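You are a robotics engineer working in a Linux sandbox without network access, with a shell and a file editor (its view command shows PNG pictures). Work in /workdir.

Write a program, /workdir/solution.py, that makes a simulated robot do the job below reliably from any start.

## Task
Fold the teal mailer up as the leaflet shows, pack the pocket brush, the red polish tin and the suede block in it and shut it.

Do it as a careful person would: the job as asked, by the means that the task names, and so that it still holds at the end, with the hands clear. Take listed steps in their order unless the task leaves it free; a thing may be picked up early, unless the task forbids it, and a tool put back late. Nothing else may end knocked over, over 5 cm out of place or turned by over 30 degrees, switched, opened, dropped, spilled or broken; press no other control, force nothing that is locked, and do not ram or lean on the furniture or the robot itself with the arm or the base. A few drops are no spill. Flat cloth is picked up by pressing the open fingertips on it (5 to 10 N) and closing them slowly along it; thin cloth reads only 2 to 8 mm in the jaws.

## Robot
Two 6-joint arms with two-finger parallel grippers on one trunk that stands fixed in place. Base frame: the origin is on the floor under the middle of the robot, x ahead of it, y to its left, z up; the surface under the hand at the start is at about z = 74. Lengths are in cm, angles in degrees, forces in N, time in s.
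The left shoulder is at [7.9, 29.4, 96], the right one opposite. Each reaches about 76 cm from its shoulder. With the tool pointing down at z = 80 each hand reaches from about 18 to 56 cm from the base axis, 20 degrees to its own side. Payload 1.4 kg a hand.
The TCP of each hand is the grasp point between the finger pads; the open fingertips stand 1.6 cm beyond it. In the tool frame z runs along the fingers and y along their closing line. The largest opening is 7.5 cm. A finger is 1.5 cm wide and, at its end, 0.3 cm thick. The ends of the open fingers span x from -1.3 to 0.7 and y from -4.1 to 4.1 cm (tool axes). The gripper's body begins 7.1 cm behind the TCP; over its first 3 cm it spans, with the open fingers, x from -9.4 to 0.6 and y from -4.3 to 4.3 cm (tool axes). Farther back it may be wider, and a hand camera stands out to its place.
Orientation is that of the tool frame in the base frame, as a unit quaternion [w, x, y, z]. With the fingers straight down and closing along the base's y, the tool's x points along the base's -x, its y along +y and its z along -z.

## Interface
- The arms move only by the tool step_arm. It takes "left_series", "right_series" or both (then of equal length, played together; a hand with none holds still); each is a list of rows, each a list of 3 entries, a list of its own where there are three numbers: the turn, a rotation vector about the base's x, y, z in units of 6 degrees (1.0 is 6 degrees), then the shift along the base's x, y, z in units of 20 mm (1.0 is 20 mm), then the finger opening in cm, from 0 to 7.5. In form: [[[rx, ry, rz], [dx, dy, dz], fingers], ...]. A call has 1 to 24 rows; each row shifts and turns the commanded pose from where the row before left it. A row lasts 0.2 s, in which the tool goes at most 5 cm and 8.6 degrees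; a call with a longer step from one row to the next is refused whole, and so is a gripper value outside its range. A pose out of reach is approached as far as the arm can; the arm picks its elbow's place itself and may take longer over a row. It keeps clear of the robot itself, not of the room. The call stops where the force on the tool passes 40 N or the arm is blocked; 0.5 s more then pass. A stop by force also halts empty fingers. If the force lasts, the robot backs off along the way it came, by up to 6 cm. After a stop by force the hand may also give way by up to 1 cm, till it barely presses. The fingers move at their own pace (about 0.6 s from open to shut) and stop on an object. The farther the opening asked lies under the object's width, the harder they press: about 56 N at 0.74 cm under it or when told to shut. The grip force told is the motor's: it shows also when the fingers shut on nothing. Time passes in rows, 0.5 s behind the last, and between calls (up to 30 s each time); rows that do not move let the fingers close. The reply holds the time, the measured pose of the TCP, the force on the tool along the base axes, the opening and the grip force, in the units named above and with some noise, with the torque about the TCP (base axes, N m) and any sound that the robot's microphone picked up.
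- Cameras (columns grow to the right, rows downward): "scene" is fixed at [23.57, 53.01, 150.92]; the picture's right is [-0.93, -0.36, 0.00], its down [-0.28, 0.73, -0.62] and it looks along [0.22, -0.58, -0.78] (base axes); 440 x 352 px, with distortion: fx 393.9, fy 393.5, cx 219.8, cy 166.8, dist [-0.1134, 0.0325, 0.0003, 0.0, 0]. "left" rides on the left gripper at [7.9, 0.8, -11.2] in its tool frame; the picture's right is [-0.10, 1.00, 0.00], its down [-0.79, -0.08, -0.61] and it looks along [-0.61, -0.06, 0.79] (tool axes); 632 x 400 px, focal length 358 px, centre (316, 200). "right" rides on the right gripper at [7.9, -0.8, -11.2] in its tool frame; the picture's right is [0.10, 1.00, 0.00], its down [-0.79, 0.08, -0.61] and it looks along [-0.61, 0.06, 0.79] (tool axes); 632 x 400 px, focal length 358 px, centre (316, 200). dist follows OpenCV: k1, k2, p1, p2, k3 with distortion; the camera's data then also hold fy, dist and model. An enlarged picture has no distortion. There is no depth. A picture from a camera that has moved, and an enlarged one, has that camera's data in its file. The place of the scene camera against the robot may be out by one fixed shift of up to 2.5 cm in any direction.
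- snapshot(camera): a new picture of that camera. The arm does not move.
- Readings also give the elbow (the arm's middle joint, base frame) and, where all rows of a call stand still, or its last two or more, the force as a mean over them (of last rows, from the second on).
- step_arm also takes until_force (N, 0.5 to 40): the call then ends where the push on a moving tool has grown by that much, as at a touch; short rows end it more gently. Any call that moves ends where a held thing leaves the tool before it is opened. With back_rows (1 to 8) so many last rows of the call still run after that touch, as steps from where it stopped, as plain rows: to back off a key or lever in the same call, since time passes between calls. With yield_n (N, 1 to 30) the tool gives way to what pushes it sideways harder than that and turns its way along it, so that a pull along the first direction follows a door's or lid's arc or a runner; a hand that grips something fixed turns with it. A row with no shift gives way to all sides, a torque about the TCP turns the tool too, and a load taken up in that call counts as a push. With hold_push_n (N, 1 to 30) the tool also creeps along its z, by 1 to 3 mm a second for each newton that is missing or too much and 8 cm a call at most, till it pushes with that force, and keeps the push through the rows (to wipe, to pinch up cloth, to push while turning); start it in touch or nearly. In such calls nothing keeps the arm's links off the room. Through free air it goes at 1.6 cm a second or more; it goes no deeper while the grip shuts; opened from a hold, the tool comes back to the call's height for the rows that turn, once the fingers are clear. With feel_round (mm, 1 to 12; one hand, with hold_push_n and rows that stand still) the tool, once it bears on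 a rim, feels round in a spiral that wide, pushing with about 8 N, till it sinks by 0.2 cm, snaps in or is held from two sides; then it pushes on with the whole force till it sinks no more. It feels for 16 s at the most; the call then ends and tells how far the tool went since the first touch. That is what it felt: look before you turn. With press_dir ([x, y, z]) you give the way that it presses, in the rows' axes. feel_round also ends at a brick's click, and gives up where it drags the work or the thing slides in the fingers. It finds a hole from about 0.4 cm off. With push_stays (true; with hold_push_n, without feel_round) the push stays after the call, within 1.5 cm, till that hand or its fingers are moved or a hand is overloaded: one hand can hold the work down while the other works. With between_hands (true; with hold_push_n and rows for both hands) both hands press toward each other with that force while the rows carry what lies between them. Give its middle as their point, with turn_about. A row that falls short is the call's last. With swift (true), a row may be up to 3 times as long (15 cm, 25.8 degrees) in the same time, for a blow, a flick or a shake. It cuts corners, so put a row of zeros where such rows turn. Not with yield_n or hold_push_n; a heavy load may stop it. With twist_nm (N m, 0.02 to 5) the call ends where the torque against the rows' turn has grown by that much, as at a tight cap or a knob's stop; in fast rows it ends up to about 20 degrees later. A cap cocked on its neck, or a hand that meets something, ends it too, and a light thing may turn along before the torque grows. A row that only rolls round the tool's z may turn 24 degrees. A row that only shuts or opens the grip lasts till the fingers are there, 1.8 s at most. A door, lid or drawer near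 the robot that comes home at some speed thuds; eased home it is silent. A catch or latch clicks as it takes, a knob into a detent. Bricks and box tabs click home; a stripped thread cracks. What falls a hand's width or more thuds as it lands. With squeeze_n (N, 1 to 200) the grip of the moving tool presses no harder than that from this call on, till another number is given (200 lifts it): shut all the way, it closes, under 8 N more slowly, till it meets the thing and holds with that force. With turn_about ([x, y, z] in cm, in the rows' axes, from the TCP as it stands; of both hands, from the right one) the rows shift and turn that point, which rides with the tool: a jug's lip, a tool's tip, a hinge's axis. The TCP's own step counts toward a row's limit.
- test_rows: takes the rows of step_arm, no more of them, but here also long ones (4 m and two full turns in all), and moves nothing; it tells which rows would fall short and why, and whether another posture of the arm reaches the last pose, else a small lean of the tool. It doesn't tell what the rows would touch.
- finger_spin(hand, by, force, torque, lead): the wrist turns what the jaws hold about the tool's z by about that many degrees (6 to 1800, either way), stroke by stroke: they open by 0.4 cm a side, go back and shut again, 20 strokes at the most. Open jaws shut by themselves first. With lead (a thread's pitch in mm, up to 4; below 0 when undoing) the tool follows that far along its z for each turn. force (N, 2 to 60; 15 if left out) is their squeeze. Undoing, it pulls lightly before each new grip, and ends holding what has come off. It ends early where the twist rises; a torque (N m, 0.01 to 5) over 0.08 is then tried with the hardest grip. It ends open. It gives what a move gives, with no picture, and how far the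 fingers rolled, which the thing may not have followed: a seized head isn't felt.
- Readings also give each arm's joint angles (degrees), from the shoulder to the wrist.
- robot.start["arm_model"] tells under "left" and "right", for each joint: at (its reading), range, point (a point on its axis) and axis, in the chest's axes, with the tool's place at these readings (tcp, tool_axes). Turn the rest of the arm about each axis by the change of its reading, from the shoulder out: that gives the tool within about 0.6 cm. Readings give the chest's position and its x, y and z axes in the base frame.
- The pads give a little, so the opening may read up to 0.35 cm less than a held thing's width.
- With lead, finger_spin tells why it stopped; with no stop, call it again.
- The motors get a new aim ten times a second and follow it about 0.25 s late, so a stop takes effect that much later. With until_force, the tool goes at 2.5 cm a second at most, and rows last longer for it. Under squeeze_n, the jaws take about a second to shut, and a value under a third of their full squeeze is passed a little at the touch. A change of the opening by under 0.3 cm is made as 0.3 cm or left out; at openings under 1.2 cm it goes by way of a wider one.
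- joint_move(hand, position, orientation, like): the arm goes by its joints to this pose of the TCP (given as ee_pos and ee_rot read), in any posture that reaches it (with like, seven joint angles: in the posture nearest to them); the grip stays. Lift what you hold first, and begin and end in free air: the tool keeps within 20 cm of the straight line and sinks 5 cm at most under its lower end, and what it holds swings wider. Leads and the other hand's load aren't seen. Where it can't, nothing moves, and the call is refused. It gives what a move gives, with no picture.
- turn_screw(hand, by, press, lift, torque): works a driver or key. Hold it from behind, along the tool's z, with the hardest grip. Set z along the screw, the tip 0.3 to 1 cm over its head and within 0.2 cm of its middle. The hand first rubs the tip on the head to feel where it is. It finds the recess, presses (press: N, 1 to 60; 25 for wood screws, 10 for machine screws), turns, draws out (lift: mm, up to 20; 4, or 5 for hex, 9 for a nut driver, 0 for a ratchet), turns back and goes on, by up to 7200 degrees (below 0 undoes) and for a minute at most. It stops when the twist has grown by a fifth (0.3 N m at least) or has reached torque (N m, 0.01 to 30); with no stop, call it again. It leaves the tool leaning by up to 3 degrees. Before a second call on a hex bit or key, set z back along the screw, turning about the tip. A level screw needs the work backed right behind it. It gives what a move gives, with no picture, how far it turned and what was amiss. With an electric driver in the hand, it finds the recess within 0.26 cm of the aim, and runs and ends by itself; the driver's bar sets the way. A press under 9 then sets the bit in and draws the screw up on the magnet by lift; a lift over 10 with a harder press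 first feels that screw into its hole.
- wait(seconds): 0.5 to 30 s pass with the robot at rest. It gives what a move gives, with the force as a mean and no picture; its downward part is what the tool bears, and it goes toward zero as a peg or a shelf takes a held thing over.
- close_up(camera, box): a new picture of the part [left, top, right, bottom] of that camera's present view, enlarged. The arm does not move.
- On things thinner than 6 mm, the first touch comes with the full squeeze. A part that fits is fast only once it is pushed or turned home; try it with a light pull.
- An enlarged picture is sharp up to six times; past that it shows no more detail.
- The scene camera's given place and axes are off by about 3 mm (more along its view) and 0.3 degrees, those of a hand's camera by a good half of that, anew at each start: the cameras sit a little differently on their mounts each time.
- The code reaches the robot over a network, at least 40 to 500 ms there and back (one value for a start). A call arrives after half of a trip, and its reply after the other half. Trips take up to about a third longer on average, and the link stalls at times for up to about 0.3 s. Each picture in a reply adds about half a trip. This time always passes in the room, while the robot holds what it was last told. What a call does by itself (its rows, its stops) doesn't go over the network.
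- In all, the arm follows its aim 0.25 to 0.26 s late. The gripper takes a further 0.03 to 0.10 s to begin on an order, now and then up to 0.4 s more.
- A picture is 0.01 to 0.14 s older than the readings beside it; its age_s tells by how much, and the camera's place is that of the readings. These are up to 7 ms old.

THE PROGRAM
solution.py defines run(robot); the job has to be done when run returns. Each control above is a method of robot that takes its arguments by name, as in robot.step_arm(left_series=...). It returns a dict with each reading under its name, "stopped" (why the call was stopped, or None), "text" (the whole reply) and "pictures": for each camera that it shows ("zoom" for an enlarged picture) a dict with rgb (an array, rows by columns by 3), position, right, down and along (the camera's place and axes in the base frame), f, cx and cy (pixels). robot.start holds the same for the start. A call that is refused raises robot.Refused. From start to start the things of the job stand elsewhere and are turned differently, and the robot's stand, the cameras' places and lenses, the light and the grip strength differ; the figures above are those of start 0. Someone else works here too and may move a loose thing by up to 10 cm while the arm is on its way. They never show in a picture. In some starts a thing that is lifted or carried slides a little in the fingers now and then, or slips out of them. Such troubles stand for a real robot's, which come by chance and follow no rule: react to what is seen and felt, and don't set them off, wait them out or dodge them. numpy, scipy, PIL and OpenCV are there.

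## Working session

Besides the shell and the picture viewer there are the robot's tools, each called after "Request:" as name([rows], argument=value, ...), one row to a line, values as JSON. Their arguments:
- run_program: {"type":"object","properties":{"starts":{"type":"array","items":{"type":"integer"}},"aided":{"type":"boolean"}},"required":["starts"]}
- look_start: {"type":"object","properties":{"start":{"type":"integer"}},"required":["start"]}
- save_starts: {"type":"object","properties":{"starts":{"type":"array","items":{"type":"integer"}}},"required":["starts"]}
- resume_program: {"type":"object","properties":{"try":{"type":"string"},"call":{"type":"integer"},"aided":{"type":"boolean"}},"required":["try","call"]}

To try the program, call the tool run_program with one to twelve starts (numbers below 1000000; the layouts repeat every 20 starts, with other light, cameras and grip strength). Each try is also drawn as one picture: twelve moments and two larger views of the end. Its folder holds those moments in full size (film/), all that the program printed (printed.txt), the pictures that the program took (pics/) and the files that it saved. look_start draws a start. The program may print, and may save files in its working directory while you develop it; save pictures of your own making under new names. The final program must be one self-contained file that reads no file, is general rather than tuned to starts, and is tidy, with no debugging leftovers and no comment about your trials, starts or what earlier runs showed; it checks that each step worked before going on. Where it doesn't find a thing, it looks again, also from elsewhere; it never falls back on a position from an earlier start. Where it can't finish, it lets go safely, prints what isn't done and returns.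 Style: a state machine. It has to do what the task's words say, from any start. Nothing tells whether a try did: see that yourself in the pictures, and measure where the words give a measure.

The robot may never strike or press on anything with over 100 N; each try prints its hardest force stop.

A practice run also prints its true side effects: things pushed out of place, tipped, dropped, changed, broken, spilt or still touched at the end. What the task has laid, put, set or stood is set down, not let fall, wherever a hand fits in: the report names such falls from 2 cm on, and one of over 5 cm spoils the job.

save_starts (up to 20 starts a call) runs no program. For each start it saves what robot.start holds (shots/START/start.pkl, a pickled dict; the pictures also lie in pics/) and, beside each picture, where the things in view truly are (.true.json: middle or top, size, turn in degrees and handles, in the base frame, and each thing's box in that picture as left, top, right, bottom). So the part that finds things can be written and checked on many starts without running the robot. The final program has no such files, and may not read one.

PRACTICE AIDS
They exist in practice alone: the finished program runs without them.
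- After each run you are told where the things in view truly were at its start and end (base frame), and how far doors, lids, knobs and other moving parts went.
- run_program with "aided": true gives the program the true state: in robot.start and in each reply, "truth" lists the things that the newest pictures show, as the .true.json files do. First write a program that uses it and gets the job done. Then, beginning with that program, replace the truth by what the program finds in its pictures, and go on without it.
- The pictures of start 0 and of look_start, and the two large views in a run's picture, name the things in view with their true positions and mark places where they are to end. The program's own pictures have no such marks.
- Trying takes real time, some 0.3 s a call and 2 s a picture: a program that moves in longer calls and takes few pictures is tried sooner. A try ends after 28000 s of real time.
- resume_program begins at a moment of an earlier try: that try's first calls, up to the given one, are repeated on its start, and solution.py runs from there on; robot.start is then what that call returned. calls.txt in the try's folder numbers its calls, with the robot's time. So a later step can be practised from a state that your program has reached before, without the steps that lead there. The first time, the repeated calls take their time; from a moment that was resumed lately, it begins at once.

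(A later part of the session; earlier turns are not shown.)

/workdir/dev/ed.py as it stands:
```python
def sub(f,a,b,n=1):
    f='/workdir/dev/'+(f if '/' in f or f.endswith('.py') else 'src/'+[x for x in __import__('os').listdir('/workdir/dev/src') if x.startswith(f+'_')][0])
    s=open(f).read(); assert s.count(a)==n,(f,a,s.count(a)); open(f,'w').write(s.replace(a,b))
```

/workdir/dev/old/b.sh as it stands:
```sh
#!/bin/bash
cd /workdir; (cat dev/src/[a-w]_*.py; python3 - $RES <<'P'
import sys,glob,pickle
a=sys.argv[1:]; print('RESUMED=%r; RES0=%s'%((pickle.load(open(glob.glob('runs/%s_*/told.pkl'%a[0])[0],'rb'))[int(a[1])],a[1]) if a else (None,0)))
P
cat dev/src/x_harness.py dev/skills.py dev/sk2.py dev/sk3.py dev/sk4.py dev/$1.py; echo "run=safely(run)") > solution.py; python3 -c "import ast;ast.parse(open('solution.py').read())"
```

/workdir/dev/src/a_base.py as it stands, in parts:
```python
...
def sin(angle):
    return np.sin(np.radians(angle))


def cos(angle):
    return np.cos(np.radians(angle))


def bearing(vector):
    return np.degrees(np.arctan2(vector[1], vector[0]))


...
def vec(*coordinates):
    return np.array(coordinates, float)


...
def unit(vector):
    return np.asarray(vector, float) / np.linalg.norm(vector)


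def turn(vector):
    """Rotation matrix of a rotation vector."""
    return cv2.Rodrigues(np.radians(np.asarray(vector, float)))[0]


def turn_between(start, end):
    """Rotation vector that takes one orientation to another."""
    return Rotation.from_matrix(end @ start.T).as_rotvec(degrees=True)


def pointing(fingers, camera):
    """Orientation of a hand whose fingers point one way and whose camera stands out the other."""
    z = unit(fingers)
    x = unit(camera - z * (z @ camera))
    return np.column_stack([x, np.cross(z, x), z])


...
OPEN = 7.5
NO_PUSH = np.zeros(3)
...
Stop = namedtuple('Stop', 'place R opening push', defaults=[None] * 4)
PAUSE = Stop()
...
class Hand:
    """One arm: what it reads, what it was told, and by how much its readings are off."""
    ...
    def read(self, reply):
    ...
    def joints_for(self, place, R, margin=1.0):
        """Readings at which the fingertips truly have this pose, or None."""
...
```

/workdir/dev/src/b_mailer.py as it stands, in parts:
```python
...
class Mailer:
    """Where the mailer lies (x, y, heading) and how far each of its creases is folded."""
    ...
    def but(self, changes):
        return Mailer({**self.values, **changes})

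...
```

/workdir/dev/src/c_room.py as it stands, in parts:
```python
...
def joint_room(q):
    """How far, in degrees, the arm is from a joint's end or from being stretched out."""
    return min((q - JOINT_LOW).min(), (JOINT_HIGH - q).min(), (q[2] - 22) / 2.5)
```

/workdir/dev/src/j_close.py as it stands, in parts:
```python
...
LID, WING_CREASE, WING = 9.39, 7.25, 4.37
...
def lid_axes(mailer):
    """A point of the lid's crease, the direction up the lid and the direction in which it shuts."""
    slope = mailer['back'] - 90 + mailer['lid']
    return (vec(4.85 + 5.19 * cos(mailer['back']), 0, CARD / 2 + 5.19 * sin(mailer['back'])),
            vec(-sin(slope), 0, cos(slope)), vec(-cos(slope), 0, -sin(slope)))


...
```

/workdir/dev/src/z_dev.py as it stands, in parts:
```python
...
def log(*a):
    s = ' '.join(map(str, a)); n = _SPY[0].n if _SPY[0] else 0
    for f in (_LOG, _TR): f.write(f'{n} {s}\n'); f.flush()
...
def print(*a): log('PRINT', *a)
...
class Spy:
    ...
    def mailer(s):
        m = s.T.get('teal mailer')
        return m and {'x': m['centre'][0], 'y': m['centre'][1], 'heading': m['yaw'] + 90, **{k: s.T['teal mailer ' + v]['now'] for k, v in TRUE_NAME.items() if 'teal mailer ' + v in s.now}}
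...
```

Request:
resume_program(try="073_start5", call=514, aided=true)

```text
start 5: the program ran to its end; ended at 1074 s after 75 calls; force stops 0; side effects: care box lid is still touched; care box flap is still touched; picture: runs/077_start5/film.png
truly, at the start (base frame, cm): teal mailer middle [45.9, 37.7, 74.1], turned -50.0 degrees; pocket brush middle [52.7, -6.2, 75.0], turned 30.0 degrees; teal mailer inside top [46.2, 37.9, 74.2], turned -50.0 degrees; red polish tin middle [40.6, -10.0, 74.9], turned 143.0 degrees; suede block middle [39.2, -21.5, 74.9], turned 146.0 degrees; teal mailer front wall middle [40.3, 32.9, 74.1], turned to 0.0 degrees (shut 90.0, open 0.0); teal mailer left front ear middle [34.0, 40.6, 74.1], turned to -0.0 degrees (shut 90.0, open 0.0); teal mailer right front ear middle [46.7, 25.4, 74.1], turned to -0.0 degrees (shut 90.0, open 0.0); teal mailer left outer wall middle [39.1, 45.9, 74.1], turned to -0.0 degrees (shut 90.0, open 0.0); teal mailer left wall top middle [37.3, 48.1, 74.1], turned to -0.0 degrees (shut 90.0, open 0.0); teal mailer left inner wall middle [35.5, 50.2, 74.1], turned to -0.0 degrees (shut 90.0, open 0.0); teal mailer right outer wall middle [52.8, 29.5, 74.1], turned to -0.0 degrees (shut 90.0, open 0.0); teal mailer right wall top middle [54.6, 27.3, 74.1], turned to -0.0 degrees (shut 90.0, open 0.0); teal mailer back wall middle [51.7, 42.5, 74.1], turned to -0.0 degrees (shut 90.0, open 0.0); teal mailer left back ear middle [45.2, 50.0, 74.1], turned to 0.0 degrees (shut 90.0, open 0.0); teal mailer right inner wall middle [56.4, 25.2, 74.1], turned to -0.0 degrees (shut 90.0, open 0.0)
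truly, at the end (base frame, cm): teal mailer middle [41.6, 0.0, 74.1], turned -92.0 degrees; pocket brush middle [41.1, 4.9, 75.2], turned 88.0 degrees; teal mailer inside top [42.0, 0.0, 74.2], turned -92.0 degrees; red polish tin middle [42.1, -0.6, 75.1], turned -58.0 degrees; suede block middle [41.7, -5.3, 75.1], turned 89.0 degrees; teal mailer lid middle [44.5, -0.1, 83.7], turned to 21.4 degrees (shut 90.0, open 0.0); teal mailer tuck flap middle [41.6, 0.0, 86.0], turned to 130.6 degrees (shut 90.0, open 0.0); teal mailer left lid wing middle [42.9, 7.3, 83.0], turned to 88.7 degrees (shut 90.0, open 0.0); teal mailer right lid wing middle [42.4, -7.1, 83.0], turned to 96.2 degrees (shut 90.0, open 0.0); teal mailer back wall middle [46.4, -0.2, 76.7], turned to 91.5 degrees (shut 90.0, open 0.0); teal mailer left wall top middle [41.9, 7.9, 79.3], turned to 94.2 degrees (shut 90.0, open 0.0); teal mailer front wall middle [36.7, 0.2, 76.7], turned to 89.5 degrees (shut 90.0, open 0.0); teal mailer right wall top middle [41.3, -7.9, 79.3], turned to 88.7 degrees (shut 90.0, open 0.0); teal mailer left inner wall middle [41.9, 7.6, 76.7], turned to 85.0 degrees (shut 90.0, open 0.0); teal mailer right inner wall middle [41.3, -7.6, 76.8], turned to 90.5 degrees (shut 90.0, open 0.0); teal mailer left outer wall middle [41.9, 8.1, 76.7], turned to 89.5 degrees (shut 90.0, open 0.0)
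truly, parts that move: teal mailer front wall turns from 90 (shut) to 0 (open) degrees: 0 at the start, 0 to 89.5 on the way, 89.5 at the end; teal mailer left front ear turns from 90 (shut) to 0 (open) degrees: -0 at the start, -0 to 89.4 on the way, 89.4 at the end; teal mailer right front ear turns from 90 (shut) to 0 (open) degrees: -0 at the start, -0 to 89.4 on the way, 89.4 at the end; teal mailer left outer wall turns from 90 (shut) to 0 (open) degrees: -0 at the start, -0 to 89.5 on the way, 89.5 at the end; teal mailer left wall top turns from 90 (shut) to 0 (open) degrees: -0 at the start, -0 to 94.2 on the way, 94.2 at the end; teal mailer left inner wall turns from 90 (shut) to 0 (open) degrees: -0 at the start, -0 to 85 on the way, 85 at the end; teal mailer right outer wall turns from 90 (shut) to 0 (open) degrees: -0 at the start, -0 to 89.5 on the way, 89.5 at the end; teal mailer right wall top turns from 90 (shut) to 0 (open) degrees: -0 at the start, -0 to 88.7 on the way, 88.7 at the end
```

```bash
cd /workdir; grep -v "/check\|/home" runs/077_start5/trace.txt | cut -c1-150; grep " saw" runs/077_start5/log.txt | cut -c1-170
```

```text
514 STATE fold_flaps t=944 
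514 STATE shut t=944 
514 STATE set_wings t=944 
519   nudge_wing:9/fly |l e[0 0 0.1] F[0 0 -2] g7.5 | RO=90
520   nudge_wing:9/fly |r e[-0.1 -0.1 -0.3] F[-1 0 1] g0.0 | 
521   nudge_wing:10 |r e[0 -0.2 -0.2] F[2 1 -1] g0.0 | 
522   nudge_wing:11 |r e[0 -0.1 -0.3] F[-3 0 2] g0.0 | RW=101
523   nudge_wing:12 |r e[0 0 -0.2] F[-2 0 1] g0.0 | 
523 STATE set_wings t=961 
529   nudge_wing:9/fly |l e[0 0 0.2] F[0 0 -3] g7.5 | 
530   nudge_wing:9/fly |r e[0 0 -0.4] F[-1 0 2] g0.0 | 
531   nudge_wing:10 |r e[0 -0.2 -0.2] F[1 0 -1] g0.0 | 
532   nudge_wing:11 |r e[0.1 0 -0.3] F[-2 0 1] g0.0 | RW=96
533   nudge_wing:12 |r e[0.1 0 -0.3] F[-3 0 2] g0.0 | 
533 STATE set_wings t=983 
538 STATE shut t=992 
538 STATE set_wings t=992 
544   nudge_wing:9/fly |l e[0 0.1 -0.1] F[1 -1 0] g0.0 | 
545   nudge_wing:10 |l e[0.1 0.1 -0.1] F[2 -2 -1] g0.0 | 
546   nudge_wing:11 |l e[0 0.1 0 ] F[-1 1 1] g0.0 | 
547   nudge_wing:12 |l e[0 0.1 -0.1] F[-1 2 1] g0.0 | 
547 STATE set_wings t=1009 
552   nudge_wing:9/fly |l e[0 0 0.1] F[1 -2 -1] g0.0 | 
553   nudge_wing:10 |l e[0.1 0.2 0 ] F[2 -3 -1] g0.0 | 
554   nudge_wing:11 |l e[0 0.1 0 ] F[-1 1 1] g0.0 | 
555   nudge_wing:12 |l e[0 0.1 0 ] F[0 1 0] g0.0 | 
555 STATE set_wings t=1020 
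560   nudge_wing:9/fly |l e[0 0.2 0 ] F[1 -2 -0] g0.0 | 
561   nudge_wing:10 |l e[0 0.1 -0.1] F[1 -2 -1] g0.0 | 
562   nudge_wing:11 |l e[0.1 0.1 0 ] F[0 1 1] g0.0 | 
563   nudge_wing:12 |l e[0.1 0.2 0.1] F[1 0 0] g0.0 | 
563 STATE set_wings t=1030 
568   nudge_wing:9/fly |l e[0.2 0.3 0.3] F[1 -3 -1] g0.0 | 
569   nudge_wing:10 |l e[0.1 0.1 0.1] F[2 -3 -1] g0.0 | 
570   nudge_wing:11 |l e[0.1 0 -0.1] F[-1 1 1] g0.0 | LW=96
571   nudge_wing:12 |l e[0.1 0.1 -0.1] F[0 1 0] g0.0 | LW=89
571 STATE set_wings t=1041 
576   nudge_wing:9/fly |l e[0.1 0.1 0 ] F[1 -2 -0] g0.0 | 
577   nudge_wing:10 |l e[0.1 0.1 -0.1] F[1 -2 -1] g0.0 | 
578   nudge_wing:11 |l e[0.1 0.1 -0.1] F[-1 1 1] g0.0 | LW=98
579   nudge_wing:12 |l e[0 0.1 -0.2] F[0 1 0] g0.0 | LW=89
579 STATE set_wings t=1051 
583 STATE shut t=1055 
586   shut_lid:31/fly |l e[0 0.1 -0.1] F[0 0 -0] g4.6 | 
587   shut_lid:32 |l e[-0.1 0.1 -0.1] F[2 -1 -3] g4.6 | T=68
588   shut_lid:33 |l e[1.5 -0.2 1.3] F[-3 0 -1] g4.0 | M[43.7 0.1 0.1 -1 0 ] B=92 L=30 T=125 brush[44.4 4.8 75.2 180 0 ] tin[45.2 -0.3 75.1 31 0 ] blo
589 STOP stopped in row 2 (left hand): the held thing left the tool; the commanded pose is now the measured one
589   shut_lid:35 |l e[0 0 0] F[0 0 0] g3.7 | M[41.6 0 0.1 -2 0 ] L=21 T=131 brush[41.1 4.9 75.2 178 0 ] tin[42.1 -0.6 75.1 32 0 ] block[41.7 -5.3 75.
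589 SETBACK stopped in row 2 (left hand): the held thing left the tool; the commanded pose is now the measured one ['shut', 'shut_lid', 'go', 'move', 
518  saw set_wings:6/check [43.9 0.4 -2.2] d[-0.3 0.2 -0.2] LT=90(94) LI=90(85) RW=103(104) m116/0.90 0.3s
528  saw set_wings:6/check [43.9 0.4 -2.1] d[-0.3 0.2 -0.1] LT=90(94) LI=90(85) RW=101(101) m119/0.93 0.3s
538  saw set_wings:6/check [43.9 0.4 -2.2] d[-0.3 0.2 -0.2] LT=90(94) LI=90(85) RW=96(96) m118/0.92 0.3s
543  saw set_wings:6/check [43.9 0 -2 ] d[-0.3 -0.2 0 ] LT=90(94) LI=90(85) LW=88(89) m132/0.91 0.3s
551  saw set_wings:6/check [43.9 0 -2.4] d[-0.3 -0.2 -0.4] LT=90(94) LI=90(85) LW=89(89) m134/0.91 0.2s
559  saw set_wings:6/check [43.9 0 -2.1] d[-0.3 -0.2 -0.1] LT=90(94) LI=90(85) LW=88(89) m134/0.93 0.2s
567  saw set_wings:6/check [43.9 0 -2.3] d[-0.3 -0.2 -0.3] LT=90(94) LI=90(85) LW=88(89) m134/0.93 0.3s
575  saw set_wings:6/check [43.9 0 -2.2] d[-0.3 -0.2 -0.2] LT=90(94) LI=90(85) LW=88(89) m134/0.94 0.2s
583  saw set_wings:6/check [44 0 -2.4] d[-0.2 -0.2 -0.4] LT=90(94) LI=90(85) LW=88(89) m132/0.91 0.2s
```

```bash
cd /workdir
cat > dev/lid2d.py <<'P'
import numpy as np, math
from math import sin as S, cos as C, radians as Rd, hypot
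def seg(p,q,r,s):
    best=None
    for a,(b,c),flip in ((p,(r,s),0),(q,(r,s),0),(r,(p,q),1),(s,(p,q),1)):
        dx,dz=c[0]-b[0],c[1]-b[1]; t=max(0,min(1,((a[0]-b[0])*dx+(a[1]-b[1])*dz)/(dx*dx+dz*dz)))
        x,z=b[0]+t*dx,b[1]+t*dz; d=hypot(a[0]-x,a[1]-z)
        if best is None or d<best[0]: best=(d,a,(x,z)) if not flip else (d,(x,z),a)
    return best  # dist, point on first, point on second
def sim(rows,ex=0,ez=0,L=0,T=66,ML=13,MT=12,mu=.6,W=1.3,Lmax=0,show=False,eg=0):
    """rows: (a,z,rise,gap,pa,pz,tag)"""
    L=float(L);T=float(T);X=0.; hx,hz=rows[0][0]+ex,rows[0][1]+ez; gap=rows[0][3]; aimg=gap
    fr={}; fL=fT=fX=fh=0.; Lrest=0.6*max(0,Lmax-13); Trest=58.; kT=MT/75; fT=-kT*(T-Trest); N=130; prev=rows[0]; tip=0; out=[]; reach=0; maxreach=0
    old={}
    for row in rows:
        if abs(row[3]-aimg)>=.2: aimg=row[3] if abs(row[3]-aimg)>=.3 else aimg+math.copysign(.3,row[3]-aimg)
        for i in range(N):
            u=(i+1)/N; ca,cz,rise,_,pa,pz=[prev[k]+(row[k]-prev[k])*u for k in range(6)]; ca+=ex; cz+=ez
            gap+=max(-1.2/N,min(1.2/N,aimg-gap))
            ph=Rd(rise+2.8*(hx-ca-pa/1.6)); ac=(C(ph),S(ph)); up=(-S(ph),C(ph)); g=(gap+eg)/2+.15
            H=(4.85+X,5.27); A=(H[0]-9.39*S(Rd(L)),H[1]+9.39*C(Rd(L))); E=(A[0]-4.67*S(Rd(L+T)),A[1]+4.67*C(Rd(L+T)))
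            QL=QT=QX=Fx=Fz=0.; mom=0; Nz=W
            bodies=[]
            for sg in (1,-1):
                p=(hx+sg*g*ac[0]-.05*up[0],hz+sg*g*ac[1]-.05*up[1]); bodies.append((sg,p,(p[0]+7*up[0],p[1]+7*up[1]),.23,mu))
            bodies.append((0,(X-4.85,5.16),(X-4.85,0),.16,.3))
            for sg,p,q,rad,m in bodies:
                for k,(r,s) in enumerate(((H,A),(A,E))):
                    d,c1,c2=seg(p,q,r,s); key=(sg,k)
                    if d>=rad: fr[key]=0; continue
                    n=((c2[0]-c1[0])/d,(c2[1]-c1[1])/d); Nn=60*(rad-d); t=(-n[1],n[0])
                    dL,dT,dX,dhx,dhz=old.get('v',(0,)*5)
                    v=(dX-(c2[1]-H[1])*dL-k*(c2[1]-A[1])*dT-(dhx if sg else dX), (c2[0]-H[0])*dL+k*(c2[0]-A[0])*dT-(dhz if sg else 0))
                    f=fr.get(key,0)-40*(v[0]*t[0]+v[1]*t[1]); f=max(-m*Nn,min(m*Nn,f)); fr[key]=f
                    F=(Nn*n[0]+f*t[0],Nn*n[1]+f*t[1])
                    QL+=(c2[0]-H[0])*F[1]-(c2[1]-H[1])*F[0]; QT+=k*((c2[0]-A[0])*F[1]-(c2[1]-A[1])*F[0])
                    if sg: QX+=F[0]; Fx-=F[0]; Fz-=F[1]; Nz-=F[1]; mom+=(c2[0]-X)*F[1]-c2[1]*F[0]
                    if sg==-1 and k: reach=hypot(c2[0]-A[0],c2[1]-A[1]); maxreach=max(maxreach,reach)
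            Lmax=max(Lmax,L); kL=ML/max(13,.4*Lmax+7.8); Lrest=.6*max(0,Lmax-13); Trest=max(Trest,T-75)
            def dry(q,f): return 0 if abs(q)<f else q-math.copysign(f,q)
            dL=dry(QL-kL*(L-Lrest)-60*max(0,L-91),1.2)/9000; dT=dry(QT-kT*(T-Trest),1.3)/2200; dX=dry(QX,.5*max(Nz,0))/200
            dhx=dry(Fx+pa+1.6*(ca-hx),.25)/200; dhz=(Fz+pz+8*(cz-hz))/200
            L+=math.degrees(dL); T+=math.degrees(dT); X+=dX; hx+=dhx; hz+=dhz; old['v']=(dL,dT,dX,dhx,dhz)
            if Nz>.1: tip=max(tip,abs(mom/Nz))
            else: tip=99
        prev=row
        if show and row[6]: print(row[6],'L%.0f T%.0f X%.1f e[%.1f %.1f] F[%.1f %.1f] reach%.1f g%.1f zmp%.1f'%(L,T,X,hx-ca,hz-cz,-Fx,-Fz,reach,gap,tip))
    return dict(L=L,T=T,X=X,tip=tip,reach=maxreach,ok=L>86 and E[0]>X-4.85)
P
cat > dev/lidtest.py <<'P'
exec(open('/workdir/dev/lib.py').read())
import importlib.util as iu; sp=iu.spec_from_file_location('l','/workdir/dev/lid2d.py'); l2=iu.module_from_spec(sp); sp.loader.exec_module(l2)
class FH: side=1; pose=goal=(np.zeros(3),None); finger=0
class FB:
    def __init__(s,m): s.mailer=Mailer(m); s.rows=[]; s.cur=None; s.k=0
    def expect(s,f): s.mailer=s.mailer.but(f)
    def add(s,p,R,o,f,tag): 
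        y=R[:,1]*np.sign(R[0,1]); s.rows.append((p[0],p[2],bearing([y[0],y[2]]),o,f[0],f[2],tag))
    def fly(s,h,p,R,o):
        if s.cur: s.go(h,Stop(s.cur[0]+4*Z,push=NO_PUSH),Stop(p+4*Z,R,o),PAUSE,PAUSE,PAUSE,Stop(p),pace=1); return
        s.cur=[p,R,o,NO_PUSH]; s.add(*s.cur,'')
    def go(s,h,*stops,pace=2,**kw):
        s.k+=1
        for j,st in enumerate(stops):
            new=[a if b is None else b for a,b in zip(s.cur,st)]; tw=turn_between(s.cur[1],new[1])
            n=max(1,int(np.ceil(max(np.linalg.norm(new[0]-s.cur[0])/min(pace,.7),np.linalg.norm(tw)/6,np.linalg.norm(new[3]-s.cur[3])/3)-.05)))
            for i in range(1,n+1):
                u=i/n; s.add(s.cur[0]+(new[0]-s.cur[0])*u,turn(tw*u)@s.cur[1],new[2],s.cur[3]+(new[3]-s.cur[3])*u,'%d.%d'%(s.k,j) if i==n else '')
            s.cur=new
        s.rows+= [s.rows[-1][:6]+('',)]*2
def rows_of(fn,L=0,T=66):
    b=FB({'back':90,'lid':L,'tuck':T}); fn(b,FH()); return b.rows
def grid(fn,L=0,T=66,e=.5,**kw):
    rows=rows_of(fn,L,T)
    for ez in (e,0,-e):
        print(' | '.join('%s L%3.0f T%3.0f X%4.1f r%.1f z%4.1f'%('ok' if r['ok'] else '--',r['L'],r['T'],r['X'],r['reach'],r['tip']) for r in (l2.sim(rows,ex,ez,L=L,T=T,**kw) for ex in (-e,0,e))))
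P
cat > /tmp/t.py <<'P'
exec(open('/workdir/dev/lidtest.py').read())
import time; t=time.time()
l2.sim(rows_of(shut_lid),show=True); print(time.time()-t); grid(shut_lid)
P
python3 /tmp/t.py
```

```text
1.0 L0 T66 X0.0 e[0.0 0.1] F[-0.0 -0.0] reach0.0 g4.6 zmp0.0
2.0 L0 T67 X0.0 e[0.0 0.2] F[0.2 -1.3] reach3.5 g4.6 zmp2.0
2.1 L2 T84 X0.0 e[0.2 0.3] F[0.4 -2.4] reach3.4 g4.6 zmp2.8
2.2 L7 T99 X0.0 e[0.3 0.3] F[0.2 -2.9] reach3.2 g4.3 zmp2.8
2.3 L15 T110 X0.0 e[0.3 0.4] F[0.2 -4.0] reach3.0 g3.9 zmp2.8
2.4 L19 T115 X0.0 e[0.0 0.3] F[0.5 -3.5] reach4.0 g3.6 zmp2.8
2.5 L27 T119 X0.0 e[0.2 0.4] F[0.5 -4.3] reach4.0 g3.6 zmp2.8
2.6 L35 T120 X0.0 e[0.2 0.6] F[0.5 -5.7] reach4.0 g3.6 zmp2.8
2.7 L46 T118 X0.0 e[0.1 0.5] F[0.8 -5.4] reach3.8 g3.6 zmp2.8
2.8 L55 T111 X0.0 e[0.0 0.4] F[0.8 -4.7] reach4.0 g4.3 zmp2.8
2.9 L58 T108 X0.0 e[-0.2 0.2] F[0.7 -3.4] reach3.7 g4.3 zmp2.8
2.10 L59 T107 X0.0 e[-0.2 0.1] F[0.6 -3.1] reach3.7 g4.3 zmp2.8
3.0 L63 T110 X0.0 e[-0.0 0.2] F[0.5 -3.5] reach3.0 g3.7 zmp2.8
3.1 L64 T109 X0.0 e[-0.1 0.1] F[0.5 -3.0] reach2.9 g3.7 zmp2.8
4.0 L69 T111 X0.0 e[-0.1 0.3] F[0.5 -4.0] reach1.9 g3.2 zmp2.8
4.1 L70 T110 X0.0 e[-0.1 0.2] F[0.4 -3.5] reach1.9 g3.2 zmp2.8
5.0 L70 T101 X-0.0 e[0.8 -0.1] F[-1.3 -1.1] reach2.0 g5.0 zmp3.7
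5.1 L70 T101 X-0.0 e[0.8 -0.1] F[-1.1 -0.9] reach2.0 g5.0 zmp3.7
5.2 L70 T101 X-0.0 e[0.8 -0.1] F[-1.1 -0.9] reach2.0 g5.0 zmp3.7
6.0 L70 T101 X-0.0 e[1.0 -0.2] F[-1.1 -0.9] reach2.0 g5.0 zmp3.7
7.0 L74 T100 X-0.1 e[1.0 0.3] F[-1.1 -3.5] reach2.0 g5.0 zmp3.8
7.1 L76 T99 X-0.1 e[0.9 0.1] F[-1.2 -2.7] reach2.0 g5.0 zmp3.8
7.2 L82 T95 X-0.1 e[0.9 0.2] F[-1.1 -3.2] reach2.0 g5.0 zmp3.8
7.3 L83 T94 X-0.1 e[0.9 0.1] F[-1.2 -2.5] reach2.0 g5.0 zmp3.8
7.4 L88 T90 X-0.1 e[0.9 0.2] F[-1.2 -3.1] reach2.0 g5.0 zmp3.8
7.5 L89 T89 X-0.1 e[0.9 0.1] F[-1.2 -2.5] reach2.0 g5.0 zmp3.8
8.0 L91 T87 X-0.1 e[0.9 -0.2] F[-1.2 -5.6] reach2.0 g5.0 zmp3.8
8.1 L91 T87 X-0.1 e[0.9 -0.2] F[-1.2 -5.7] reach2.0 g5.0 zmp3.8
8.2 L91 T87 X-0.1 e[0.9 -0.2] F[-1.2 -5.7] reach2.0 g5.0 zmp3.8
9.0 L91 T87 X-0.1 e[0.6 -0.0] F[-0.1 -0.1] reach2.0 g5.0 zmp3.8
9.1 L85 T92 X-0.1 e[-0.3 -0.1] F[-0.0 -0.0] reach2.0 g5.0 zmp3.8
0.44881749153137207
-- L 50 T 58 X-0.6 r4.2 z 4.9 | -- L 84 T 93 X-0.1 r4.3 z 4.1 | -- L 50 T 59 X-0.3 r4.6 z 4.3
-- L 36 T 66 X-0.2 r4.7 z99.0 | -- L 85 T 93 X-0.1 r4.2 z 3.8 | -- L 85 T 93 X-0.3 r4.7 z 3.7
-- L 85 T 92 X 0.0 r4.2 z 3.4 | -- L 85 T 92 X-0.2 r4.2 z 3.5 | -- L 85 T 92 X-0.2 r4.7 z 3.9
```

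```bash
cd /workdir; python3 - <<'P'
exec(open('/workdir/dev/ed.py').read())
sub('lid2d.py',"ok=L>86 and E[0]>X-4.85)","ok=L>80 and E[0]>X-4.85,entry=entry)")
sub('lid2d.py',"    old={}\n","    old={}; entry=None\n")
sub('lid2d.py',"            QL=QT=QX","            if entry is None and E[1]<5.4: entry=E[0]-X+4.7\n            QL=QT=QX")
sub('lidtest.py',"'%s L%3.0f T%3.0f X%4.1f r%.1f z%4.1f'%('ok' if r['ok'] else '--',r['L'],r['T'],r['X'],r['reach'],r['tip'])","'%s L%3.0f X%4.1f r%.1f in%4.1f z%3.0f'%('ok' if r['ok'] else '--',r['L'],r['X'],r['reach'],r['entry'] or -9,r['tip'])")
P
cat > /tmp/t.py <<'P'
exec(open('/workdir/dev/lidtest.py').read())
h=Hand.__new__(Hand); h.side=1; h.errors=np.zeros(15)
for x0 in (41,44,46):
  for a,z in ((4,16.5),(3.5,13.5),(0,9),(-2,7)):
    o=[]
    for rise in (-15,-5,5,15,30,40):
        f=vec(sin(rise),0,-cos(rise)); R=pointing(f*cos(20)-Y*sin(20),Y); q=h.joints_for(vec(x0+a,0,74+z),R)
        o.append('%d:%s'%(rise,'--' if q is None else '%.0f'%joint_room(q)))
    print(x0,a,z,o)
P
python3 /tmp/t.py
```

```text
41 4 16.5 ['-15:--', '-5:6', '5:16', '15:23', '30:30', '40:35']
41 3.5 13.5 ['-15:--', '-5:11', '5:19', '15:25', '30:32', '40:36']
41 0 9 ['-15:13', '-5:21', '5:26', '15:31', '30:37', '40:40']
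41 -2 7 ['-15:18', '-5:24', '5:29', '15:33', '30:39', '40:42']
44 4 16.5 ['-15:--', '-5:--', '5:10', '15:19', '30:28', '40:32']
44 3.5 13.5 ['-15:--', '-5:0', '5:14', '15:22', '30:30', '40:34']
44 0 9 ['-15:5', '-5:16', '5:23', '15:28', '30:35', '40:38']
44 -2 7 ['-15:12', '-5:20', '5:26', '15:31', '30:37', '40:40']
46 4 16.5 ['-15:--', '-5:--', '5:4', '15:16', '30:26', '40:31']
46 3.5 13.5 ['-15:--', '-5:--', '5:10', '15:19', '30:28', '40:32']
46 0 9 ['-15:--', '-5:12', '5:20', '15:26', '30:33', '40:37']
46 -2 7 ['-15:7', '-5:17', '5:23', '15:29', '30:35', '40:39']
```

```bash
cd /workdir; cat > /tmp/t.py <<'P'
exec(open('/workdir/dev/lidtest.py').read())
def make(reach=2.6,T1=118,T2=116,r0=5,r1=25,slack=.6,push=3.5,Le=62,lead=1.3,side=0):
  def fn(bench,hand):
    def straddle(on_lid,on_flap,push=NO_PUSH):
        fingers = np.cross(Y, unit(on_lid - on_flap)); fingers *= -np.sign(fingers[2])
        return Stop((on_lid + on_flap) / 2, pointing(fingers * cos(20) - hand.side * Y * sin(20), hand.side * Y), min(OPEN, np.linalg.norm(on_lid - on_flap)), push)
    def on_lid(angle, distance):
        crease, up, inward = lid_axes(bench.mailer.but({'lid': angle})); return crease + distance * up - 0.25 * inward
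    def steering(lid,tuck,slack,down):
        crease, up, inward = lid_axes(bench.mailer.but({'lid': lid}))
        on_flap=crease+LID*up+reach*(up*cos(tuck)+inward*sin(tuck)); rise=np.interp(lid,[15,60],[r0,r1]); across=vec(cos(rise),0,sin(rise))
        gap=(.25+reach*sin(tuck))/(-across@inward)+slack
        return straddle(on_flap+gap*across,on_flap,vec(side*(down>0),0,-down))
    def pressing(angle, push):
        return straddle(on_lid(angle, 6.5), on_lid(angle, 6.5) - vec(5 * cos(8), 0, -5 * sin(8)), push)
    L0,T0=bench.mailer['lid'],bench.mailer['tuck']
    place,R,o,_=steering(L0,T0,lead,0); bench.fly(hand,place+5*Z,R,o); bench.go(hand,Stop(place+.5*Z))
    bench.go(hand,steering(L0+2,(T0+T1)/2,lead,2),steering(L0+6,T1,slack,push),PAUSE,*(steering(l,np.interp(l,[20,Le],[T1,T2]),0,push) for l in np.linspace(L0+6,Le,7)[1:]),PAUSE,pace=.7)
    bench.go(hand,steering(70,T2-3,0,push),PAUSE,pace=.5)
    bench.go(hand, straddle(on_lid(73, 6), on_lid(73, 6) - 5 * vec(cos(5), 0, sin(5)), -2 * Z), PAUSE, PAUSE)
    bench.go(hand, pressing(73, -2 * Z))
    bench.go(hand, *(stop for angle in (80, 86, 91) for stop in (pressing(angle, -2 * Z), PAUSE)), pace=0.5)
    bench.go(hand, Stop(push=-7 * Z), PAUSE, PAUSE)
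    bench.go(hand, Stop(push=NO_PUSH), Stop(vec(-3, 0, 12)), pace=0.7)
  return fn
P
cp /tmp/t.py /tmp/mk.py; cat >> /tmp/t.py <<'P'
l2.sim(rows_of(make())[:42],show=True)
for kw in ({},dict(reach=2.2),dict(reach=3),dict(reach=2.6,r0=15)):
    print(kw); grid(make(**kw),e=.6)
P
python3 /tmp/t.py
```

```text
1.0 L0 T66 X0.0 e[0.0 0.1] F[-0.0 -0.0] reach0.0 g3.9 zmp0.0
2.0 L2 T91 X0.0 e[-0.1 0.3] F[0.6 -3.3] reach2.9 g4.2 zmp3.4
2.1 L8 T114 X0.0 e[-0.1 0.4] F[0.8 -5.8] reach2.3 g3.1 zmp3.4
2.2 L10 T116 X0.0 e[-0.2 0.2] F[0.7 -5.1] reach2.3 g3.1 zmp3.4
2.3 L12 T119 X0.0 e[0.2 0.2] F[0.4 -4.7] reach2.9 g2.6 zmp3.4
2.4 L20 T120 X0.0 e[0.4 0.3] F[0.5 -5.1] reach3.0 g2.6 zmp3.4
2.5 L30 T120 X0.0 e[0.3 0.3] F[0.5 -5.2] reach2.9 g2.6 zmp3.4
2.6 L39 T117 X0.0 e[0.1 0.3] F[0.8 -5.2] reach3.1 g2.9 zmp3.4
2.7 L51 T111 X0.0 e[-0.3 0.3] F[1.5 -5.0] reach2.7 g2.9 zmp3.4
2.8 L62 T103 X0.0 e[-0.6 0.2] F[1.8 -4.4] reach2.6 g3.2 zmp3.4
2.9 L64 T102 X0.0 e[-0.7 -0.0] F[1.4 -3.4] reach2.5 g3.2 zmp3.4
3.0 L70 T101 X0.0 e[-0.6 0.1] F[1.3 -3.9] reach2.6 g3.7 zmp3.4
3.1 L71 T100 X0.0 e[-0.6 -0.0] F[1.3 -3.2] reach2.5 g3.7 zmp3.4
{}
-- L 50 X-0.5 r3.7 in-1.1 z  5 | -- L 50 X-0.4 r3.3 in-0.5 z  5 | -- L 50 X-0.1 r3.4 in 0.1 z  4
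-- L 51 X-0.3 r3.6 in-0.6 z  4 | ok L 85 X-0.0 r3.2 in 0.1 z  4 | ok L 85 X-0.0 r3.4 in 0.9 z  4
ok L 85 X 0.0 r3.5 in-0.0 z  3 | ok L 85 X 0.0 r3.4 in 0.6 z  4 | ok L 85 X 0.0 r3.7 in 1.5 z  4
{'reach': 2.2}
-- L 50 X-0.2 r3.4 in-1.3 z  5 | -- L 50 X-0.2 r3.3 in-0.7 z  5 | -- L 50 X 0.2 r3.3 in-0.2 z  4
-- L 52 X-0.1 r3.1 in-0.8 z  4 | -- L 51 X-0.1 r3.0 in-0.2 z  4 | ok L 85 X-0.1 r2.6 in 0.3 z  4
-- L 53 X-0.0 r3.1 in-0.3 z  4 | ok L 85 X-0.0 r2.9 in 0.4 z  4 | ok L 85 X-0.0 r3.2 in 1.2 z  5
{'reach': 3}
-- L 50 X-0.6 r4.1 in-0.9 z  5 | -- L 50 X-0.4 r3.5 in-0.2 z  5 | -- L 50 X-0.1 r3.9 in 0.4 z  4
-- L 51 X-0.5 r3.9 in-0.4 z  4 | ok L 85 X 0.0 r3.7 in 0.4 z  3 | ok L 85 X 0.0 r4.0 in 1.1 z  4
ok L 86 X 0.0 r3.9 in 0.1 z  3 | ok L 85 X 0.0 r3.9 in 0.8 z  4 | ok L 85 X-0.0 r4.3 in 1.6 z  4
{'reach': 2.6, 'r0': 15}
-- L 50 X-0.5 r3.7 in-1.1 z  5 | -- L 50 X-0.4 r3.3 in-0.5 z  5 | -- L 50 X-0.1 r3.4 in 0.0 z  4
-- L 51 X-0.3 r3.5 in-0.7 z  4 | ok L 85 X-0.0 r3.2 in 0.0 z  4 | ok L 85 X-0.0 r3.4 in 0.8 z  4
-- L 53 X-0.1 r3.5 in-0.2 z  4 | ok L 85 X 0.0 r3.4 in 0.4 z  4 | ok L 85 X 0.0 r3.7 in 1.3 z  4
```

```bash
cd /workdir; python3 - <<'P'
s=open('/tmp/mk.py').read()
s=s.replace("vec(side*(down>0),0,-down)","vec(side*np.interp(lid,[25,55],[0,1]),0,-down)").replace("side=0):","side=0,reach2=None,L2=70):\n  reach1=reach; reach2=reach2 or reach")
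s=s.replace("        on_flap=crease+LID","        reach=np.interp(lid,[25,55],[reach1,reach2])\n        on_flap=crease+LID").replace("steering(70,T2-3","steering(L2,T2-3")
open('/tmp/mk.py','w').write(s)
exec(open('/workdir/dev/ed.py').read())
sub('lid2d.py',"entry=entry)","entry=entry,Tmax=Trest+75)")
P
cp /tmp/mk.py /tmp/t.py; cat >> /tmp/t.py <<'P'
from multiprocessing import Pool
CASES=[(.6,.6,{}),(-.6,.6,{}),(.6,-.6,{}),(-.6,-.6,{}),(-.6,.5,dict(ML=9,MT=15)),(.6,0,dict(ML=17,MT=10,mu=.45)),(.6,-.5,dict(ML=9,MT=9,mu=.9)),(-.6,0,dict(ML=17,MT=15,mu=.45))]
def score(kw):
    rows=rows_of(make(**kw)); rs=[l2.sim(rows,ex,ez,**p) for ex,ez,p in CASES]
    m=[min(4.6-r['reach'],r['entry'] if r['entry'] is not None else -2,2.9-(r['entry'] or 0),(5.2-min(r['tip'],7))*.7+.3,1 if r['ok'] else -.3,(142-r['Tmax'])/10) for r in rs]
    return -np.log(np.mean(np.exp(-4*np.array(m))))/4,min(m)
mean=dict(reach=2.7,reach2=3.0,T1=116,T2=120,r0=8,r1=25,slack=.5,push=4,side=1.3,Le=60)
sd=dict(reach=.25,reach2=.25,T1=4,T2=4,r0=3,r1=6,slack=.3,push=.7,side=.5,Le=3)
rng=np.random.default_rng(0)
with Pool(2) as P_:
  for it in range(8):
    pop=[mean]+[{k:float(mean[k]+sd[k]*rng.normal()) for k in mean} for _ in range(23)]
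    for p in pop: p['r0']=max(p['r0'],7); p['slack']=max(0,p['slack'])
    sc=P_.map(score,pop); o=np.argsort([-s[0] for s in sc])[:6]
    print(it,np.round(sc[0],2),np.round(sc[o[0]],2),{k:round(v,1) for k,v in pop[o[0]].items()},flush=True)
    mean={k:np.mean([pop[i][k] for i in o]) for k in mean}; sd={k:.6*sd[k]+.4*np.std([pop[i][k] for i in o]) for k in mean}
print({k:round(float(v),1) for k,v in mean.items()}); grid(make(**mean),e=.6); grid(make(**mean),e=.9)
P
time python3 /tmp/t.py
```

```text
0 [-1.49 -2.  ] [-0.53 -0.96] {'reach': 2.2, 'reach2': 2.7, 'T1': 120.3, 'T2': 119.8, 'r0': 7.2, 'r1': 34.9, 'slack': 0.1, 'push': 3.6, 'side': 1.1, 'Le': 61.8}
1 [-0.56 -0.96] [-0.37 -0.74] {'reach': 2.6, 'reach2': 2.8, 'T1': 119.2, 'T2': 118.2, 'r0': 9.6, 'r1': 34.1, 'slack': 0.4, 'push': 4.2, 'side': 0.5, 'Le': 68.7}
2 [-0.55 -0.96] [-0.23 -0.47] {'reach': 2.5, 'reach2': 2.9, 'T1': 125.3, 'T2': 115.2, 'r0': 7.7, 'r1': 37.3, 'slack': 0.4, 'push': 5.3, 'side': 0.3, 'Le': 64.0}
3 [-0.37 -0.75] [-0.25 -0.51] {'reach': 2.8, 'reach2': 2.9, 'T1': 122.8, 'T2': 112.6, 'r0': 13.1, 'r1': 39.5, 'slack': 0.6, 'push': 6.4, 'side': 0.6, 'Le': 65.6}
4 [-0.3  -0.63] [-0.19 -0.43] {'reach': 2.9, 'reach2': 3.1, 'T1': 119.0, 'T2': 118.5, 'r0': 16.6, 'r1': 42.3, 'slack': 0.5, 'push': 5.6, 'side': 0.6, 'Le': 64.3}
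5 [-0.2  -0.37] [-0.13 -0.3 ] {'reach': 2.4, 'reach2': 3.1, 'T1': 122.0, 'T2': 121.5, 'r0': 9.5, 'r1': 39.8, 'slack': 0.2, 'push': 5.9, 'side': 0.2, 'Le': 64.2}
6 [-0.14 -0.3 ] [-0.09 -0.3 ] {'reach': 2.5, 'reach2': 3.1, 'T1': 118.2, 'T2': 118.8, 'r0': 12.7, 'r1': 40.8, 'slack': 0.2, 'push': 5.2, 'side': 0.8, 'Le': 64.3}
7 [-0.14 -0.3 ] [-0.13 -0.3 ] {'reach': 2.4, 'reach2': 2.9, 'T1': 117.6, 'T2': 118.8, 'r0': 11.8, 'r1': 41.0, 'slack': 0.2, 'push': 5.4, 'side': 0.8, 'Le': 62.8}
{'reach': 2.4, 'reach2': 3.0, 'T1': 115.9, 'T2': 119.5, 'r0': 12.9, 'r1': 37.8, 'slack': 0.4, 'push': 5.4, 'side': 0.7, 'Le': 61.7}
-- L 50 X-0.7 r3.8 in-0.1 z  5 | ok L 83 X-0.5 r3.6 in 0.5 z  4 | ok L 83 X 0.0 r3.9 in 0.5 z  4
ok L 85 X-0.3 r3.3 in 0.1 z  4 | ok L 85 X-0.1 r3.2 in 0.8 z  4 | ok L 85 X 0.1 r3.6 in 1.5 z  4
ok L 85 X-0.0 r3.3 in 0.4 z  4 | ok L 85 X 0.1 r3.4 in 1.1 z  4 | ok L 85 X-0.0 r3.7 in 1.9 z  5
-- L 49 X-0.8 r4.0 in-0.8 z  7 | -- L 49 X-0.4 r4.2 in 0.2 z  5 | -- L 49 X 0.5 r4.3 in 0.1 z  5
-- L 51 X-0.5 r3.7 in-0.2 z  4 | ok L 85 X-0.1 r3.2 in 0.8 z  4 | ok L 85 X 0.2 r3.6 in 1.5 z  4
ok L 86 X 0.0 r3.7 in 0.5 z  4 | ok L 86 X 0.1 r3.6 in 1.3 z  4 | -- L 35 X 0.1 r4.7 in 2.4 z 99
real	6m35.617s
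user	12m44.005s
sys	0m0.169s
```

```bash
cd /workdir; ls; wc -l dev/src/*; cat dev/b.sh; cat /tmp/mk.py
```

```text
dev
pics
runs
shots
solution.py
start0
view
   308 dev/src/a_base.py
   140 dev/src/b_mailer.py
    49 dev/src/c_room.py
   263 dev/src/d_sight.py
   220 dev/src/e_find.py
   251 dev/src/f_bench.py
   174 dev/src/g_prepare.py
   356 dev/src/h_fold.py
   309 dev/src/i_pack.py
   125 dev/src/j_close.py
   275 dev/src/k_job.py
   129 dev/src/z_dev.py
  2599 total
#!/bin/bash
# [RES="067 123"] [STOP=state] [REC=n] [MAXC=n] [AFTER="python"] dev/b.sh   -> solution.py with harness;  dev/b.sh final -> plain
cd /workdir
if [ "$1" = final ]; then cat dev/src/[a-w]_*.py > solution.py; else
(cat dev/src/[a-w]_*.py dev/src/z_dev.py; python3 - $RES <<'P'
import sys,glob,pickle,base64,os
a=sys.argv[1:]; R=None; n=0
if a:
    f=open(glob.glob(('runs/%s/points.pkl' if '_' in a[0] else 'runs/%s_*/points.pkl')%a[0])[0],'rb')
    while 1:
        n,b=pickle.load(f)
        if n==int(a[1]): break
    R=base64.b64encode(b)
E=os.environ.get
print('RESUMED=%r; RES0=%d; STOP_AT=%r; MAX_RECOVER=%s; MAX_CALLS=%s; AFTER_RESUME=%r'%(R,n,E('STOP'),E('REC',6),E('MAXC',1500),E('AFTER','')))
P
) > solution.py; fi; python3 -c "import ast;ast.parse(open('solution.py').read())"
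exec(open('/workdir/dev/lidtest.py').read())
def make(reach=2.6,T1=118,T2=116,r0=5,r1=25,slack=.6,push=3.5,Le=62,lead=1.3,side=0,reach2=None,L2=70):
  reach1=reach; reach2=reach2 or reach
  def fn(bench,hand):
    def straddle(on_lid,on_flap,push=NO_PUSH):
        fingers = np.cross(Y, unit(on_lid - on_flap)); fingers *= -np.sign(fingers[2])
        return Stop((on_lid + on_flap) / 2, pointing(fingers * cos(20) - hand.side * Y * sin(20), hand.side * Y), min(OPEN, np.linalg.norm(on_lid - on_flap)), push)
    def on_lid(angle, distance):
        crease, up, inward = lid_axes(bench.mailer.but({'lid': angle})); return crease + distance * up - 0.25 * inward
    def steering(lid,tuck,slack,down):
        crease, up, inward = lid_axes(bench.mailer.but({'lid': lid}))
        reach=np.interp(lid,[25,55],[reach1,reach2])
        on_flap=crease+LID*up+reach*(up*cos(tuck)+inward*sin(tuck)); rise=np.interp(lid,[15,60],[r0,r1]); across=vec(cos(rise),0,sin(rise))
        gap=(.25+reach*sin(tuck))/(-across@inward)+slack
        return straddle(on_flap+gap*across,on_flap,vec(side*np.interp(lid,[25,55],[0,1]),0,-down))
    def pressing(angle, push):
        return straddle(on_lid(angle, 6.5), on_lid(angle, 6.5) - vec(5 * cos(8), 0, -5 * sin(8)), push)
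    L0,T0=bench.mailer['lid'],bench.mailer['tuck']
    place,R,o,_=steering(L0,T0,lead,0); bench.fly(hand,place+5*Z,R,o); bench.go(hand,Stop(place+.5*Z))
    bench.go(hand,steering(L0+2,(T0+T1)/2,lead,2),steering(L0+6,T1,slack,push),PAUSE,*(steering(l,np.interp(l,[20,Le],[T1,T2]),0,push) for l in np.linspace(L0+6,Le,7)[1:]),PAUSE,pace=.7)
    bench.go(hand,steering(L2,T2-3,0,push),PAUSE,pace=.5)
    bench.go(hand, straddle(on_lid(73, 6), on_lid(73, 6) - 5 * vec(cos(5), 0, sin(5)), -2 * Z), PAUSE, PAUSE)
    bench.go(hand, pressing(73, -2 * Z))
    bench.go(hand, *(stop for angle in (80, 86, 91) for stop in (pressing(angle, -2 * Z), PAUSE)), pace=0.5)
    bench.go(hand, Stop(push=-7 * Z), PAUSE, PAUSE)
    bench.go(hand, Stop(push=NO_PUSH), Stop(vec(-3, 0, 12)), pace=0.7)
  return fn
```

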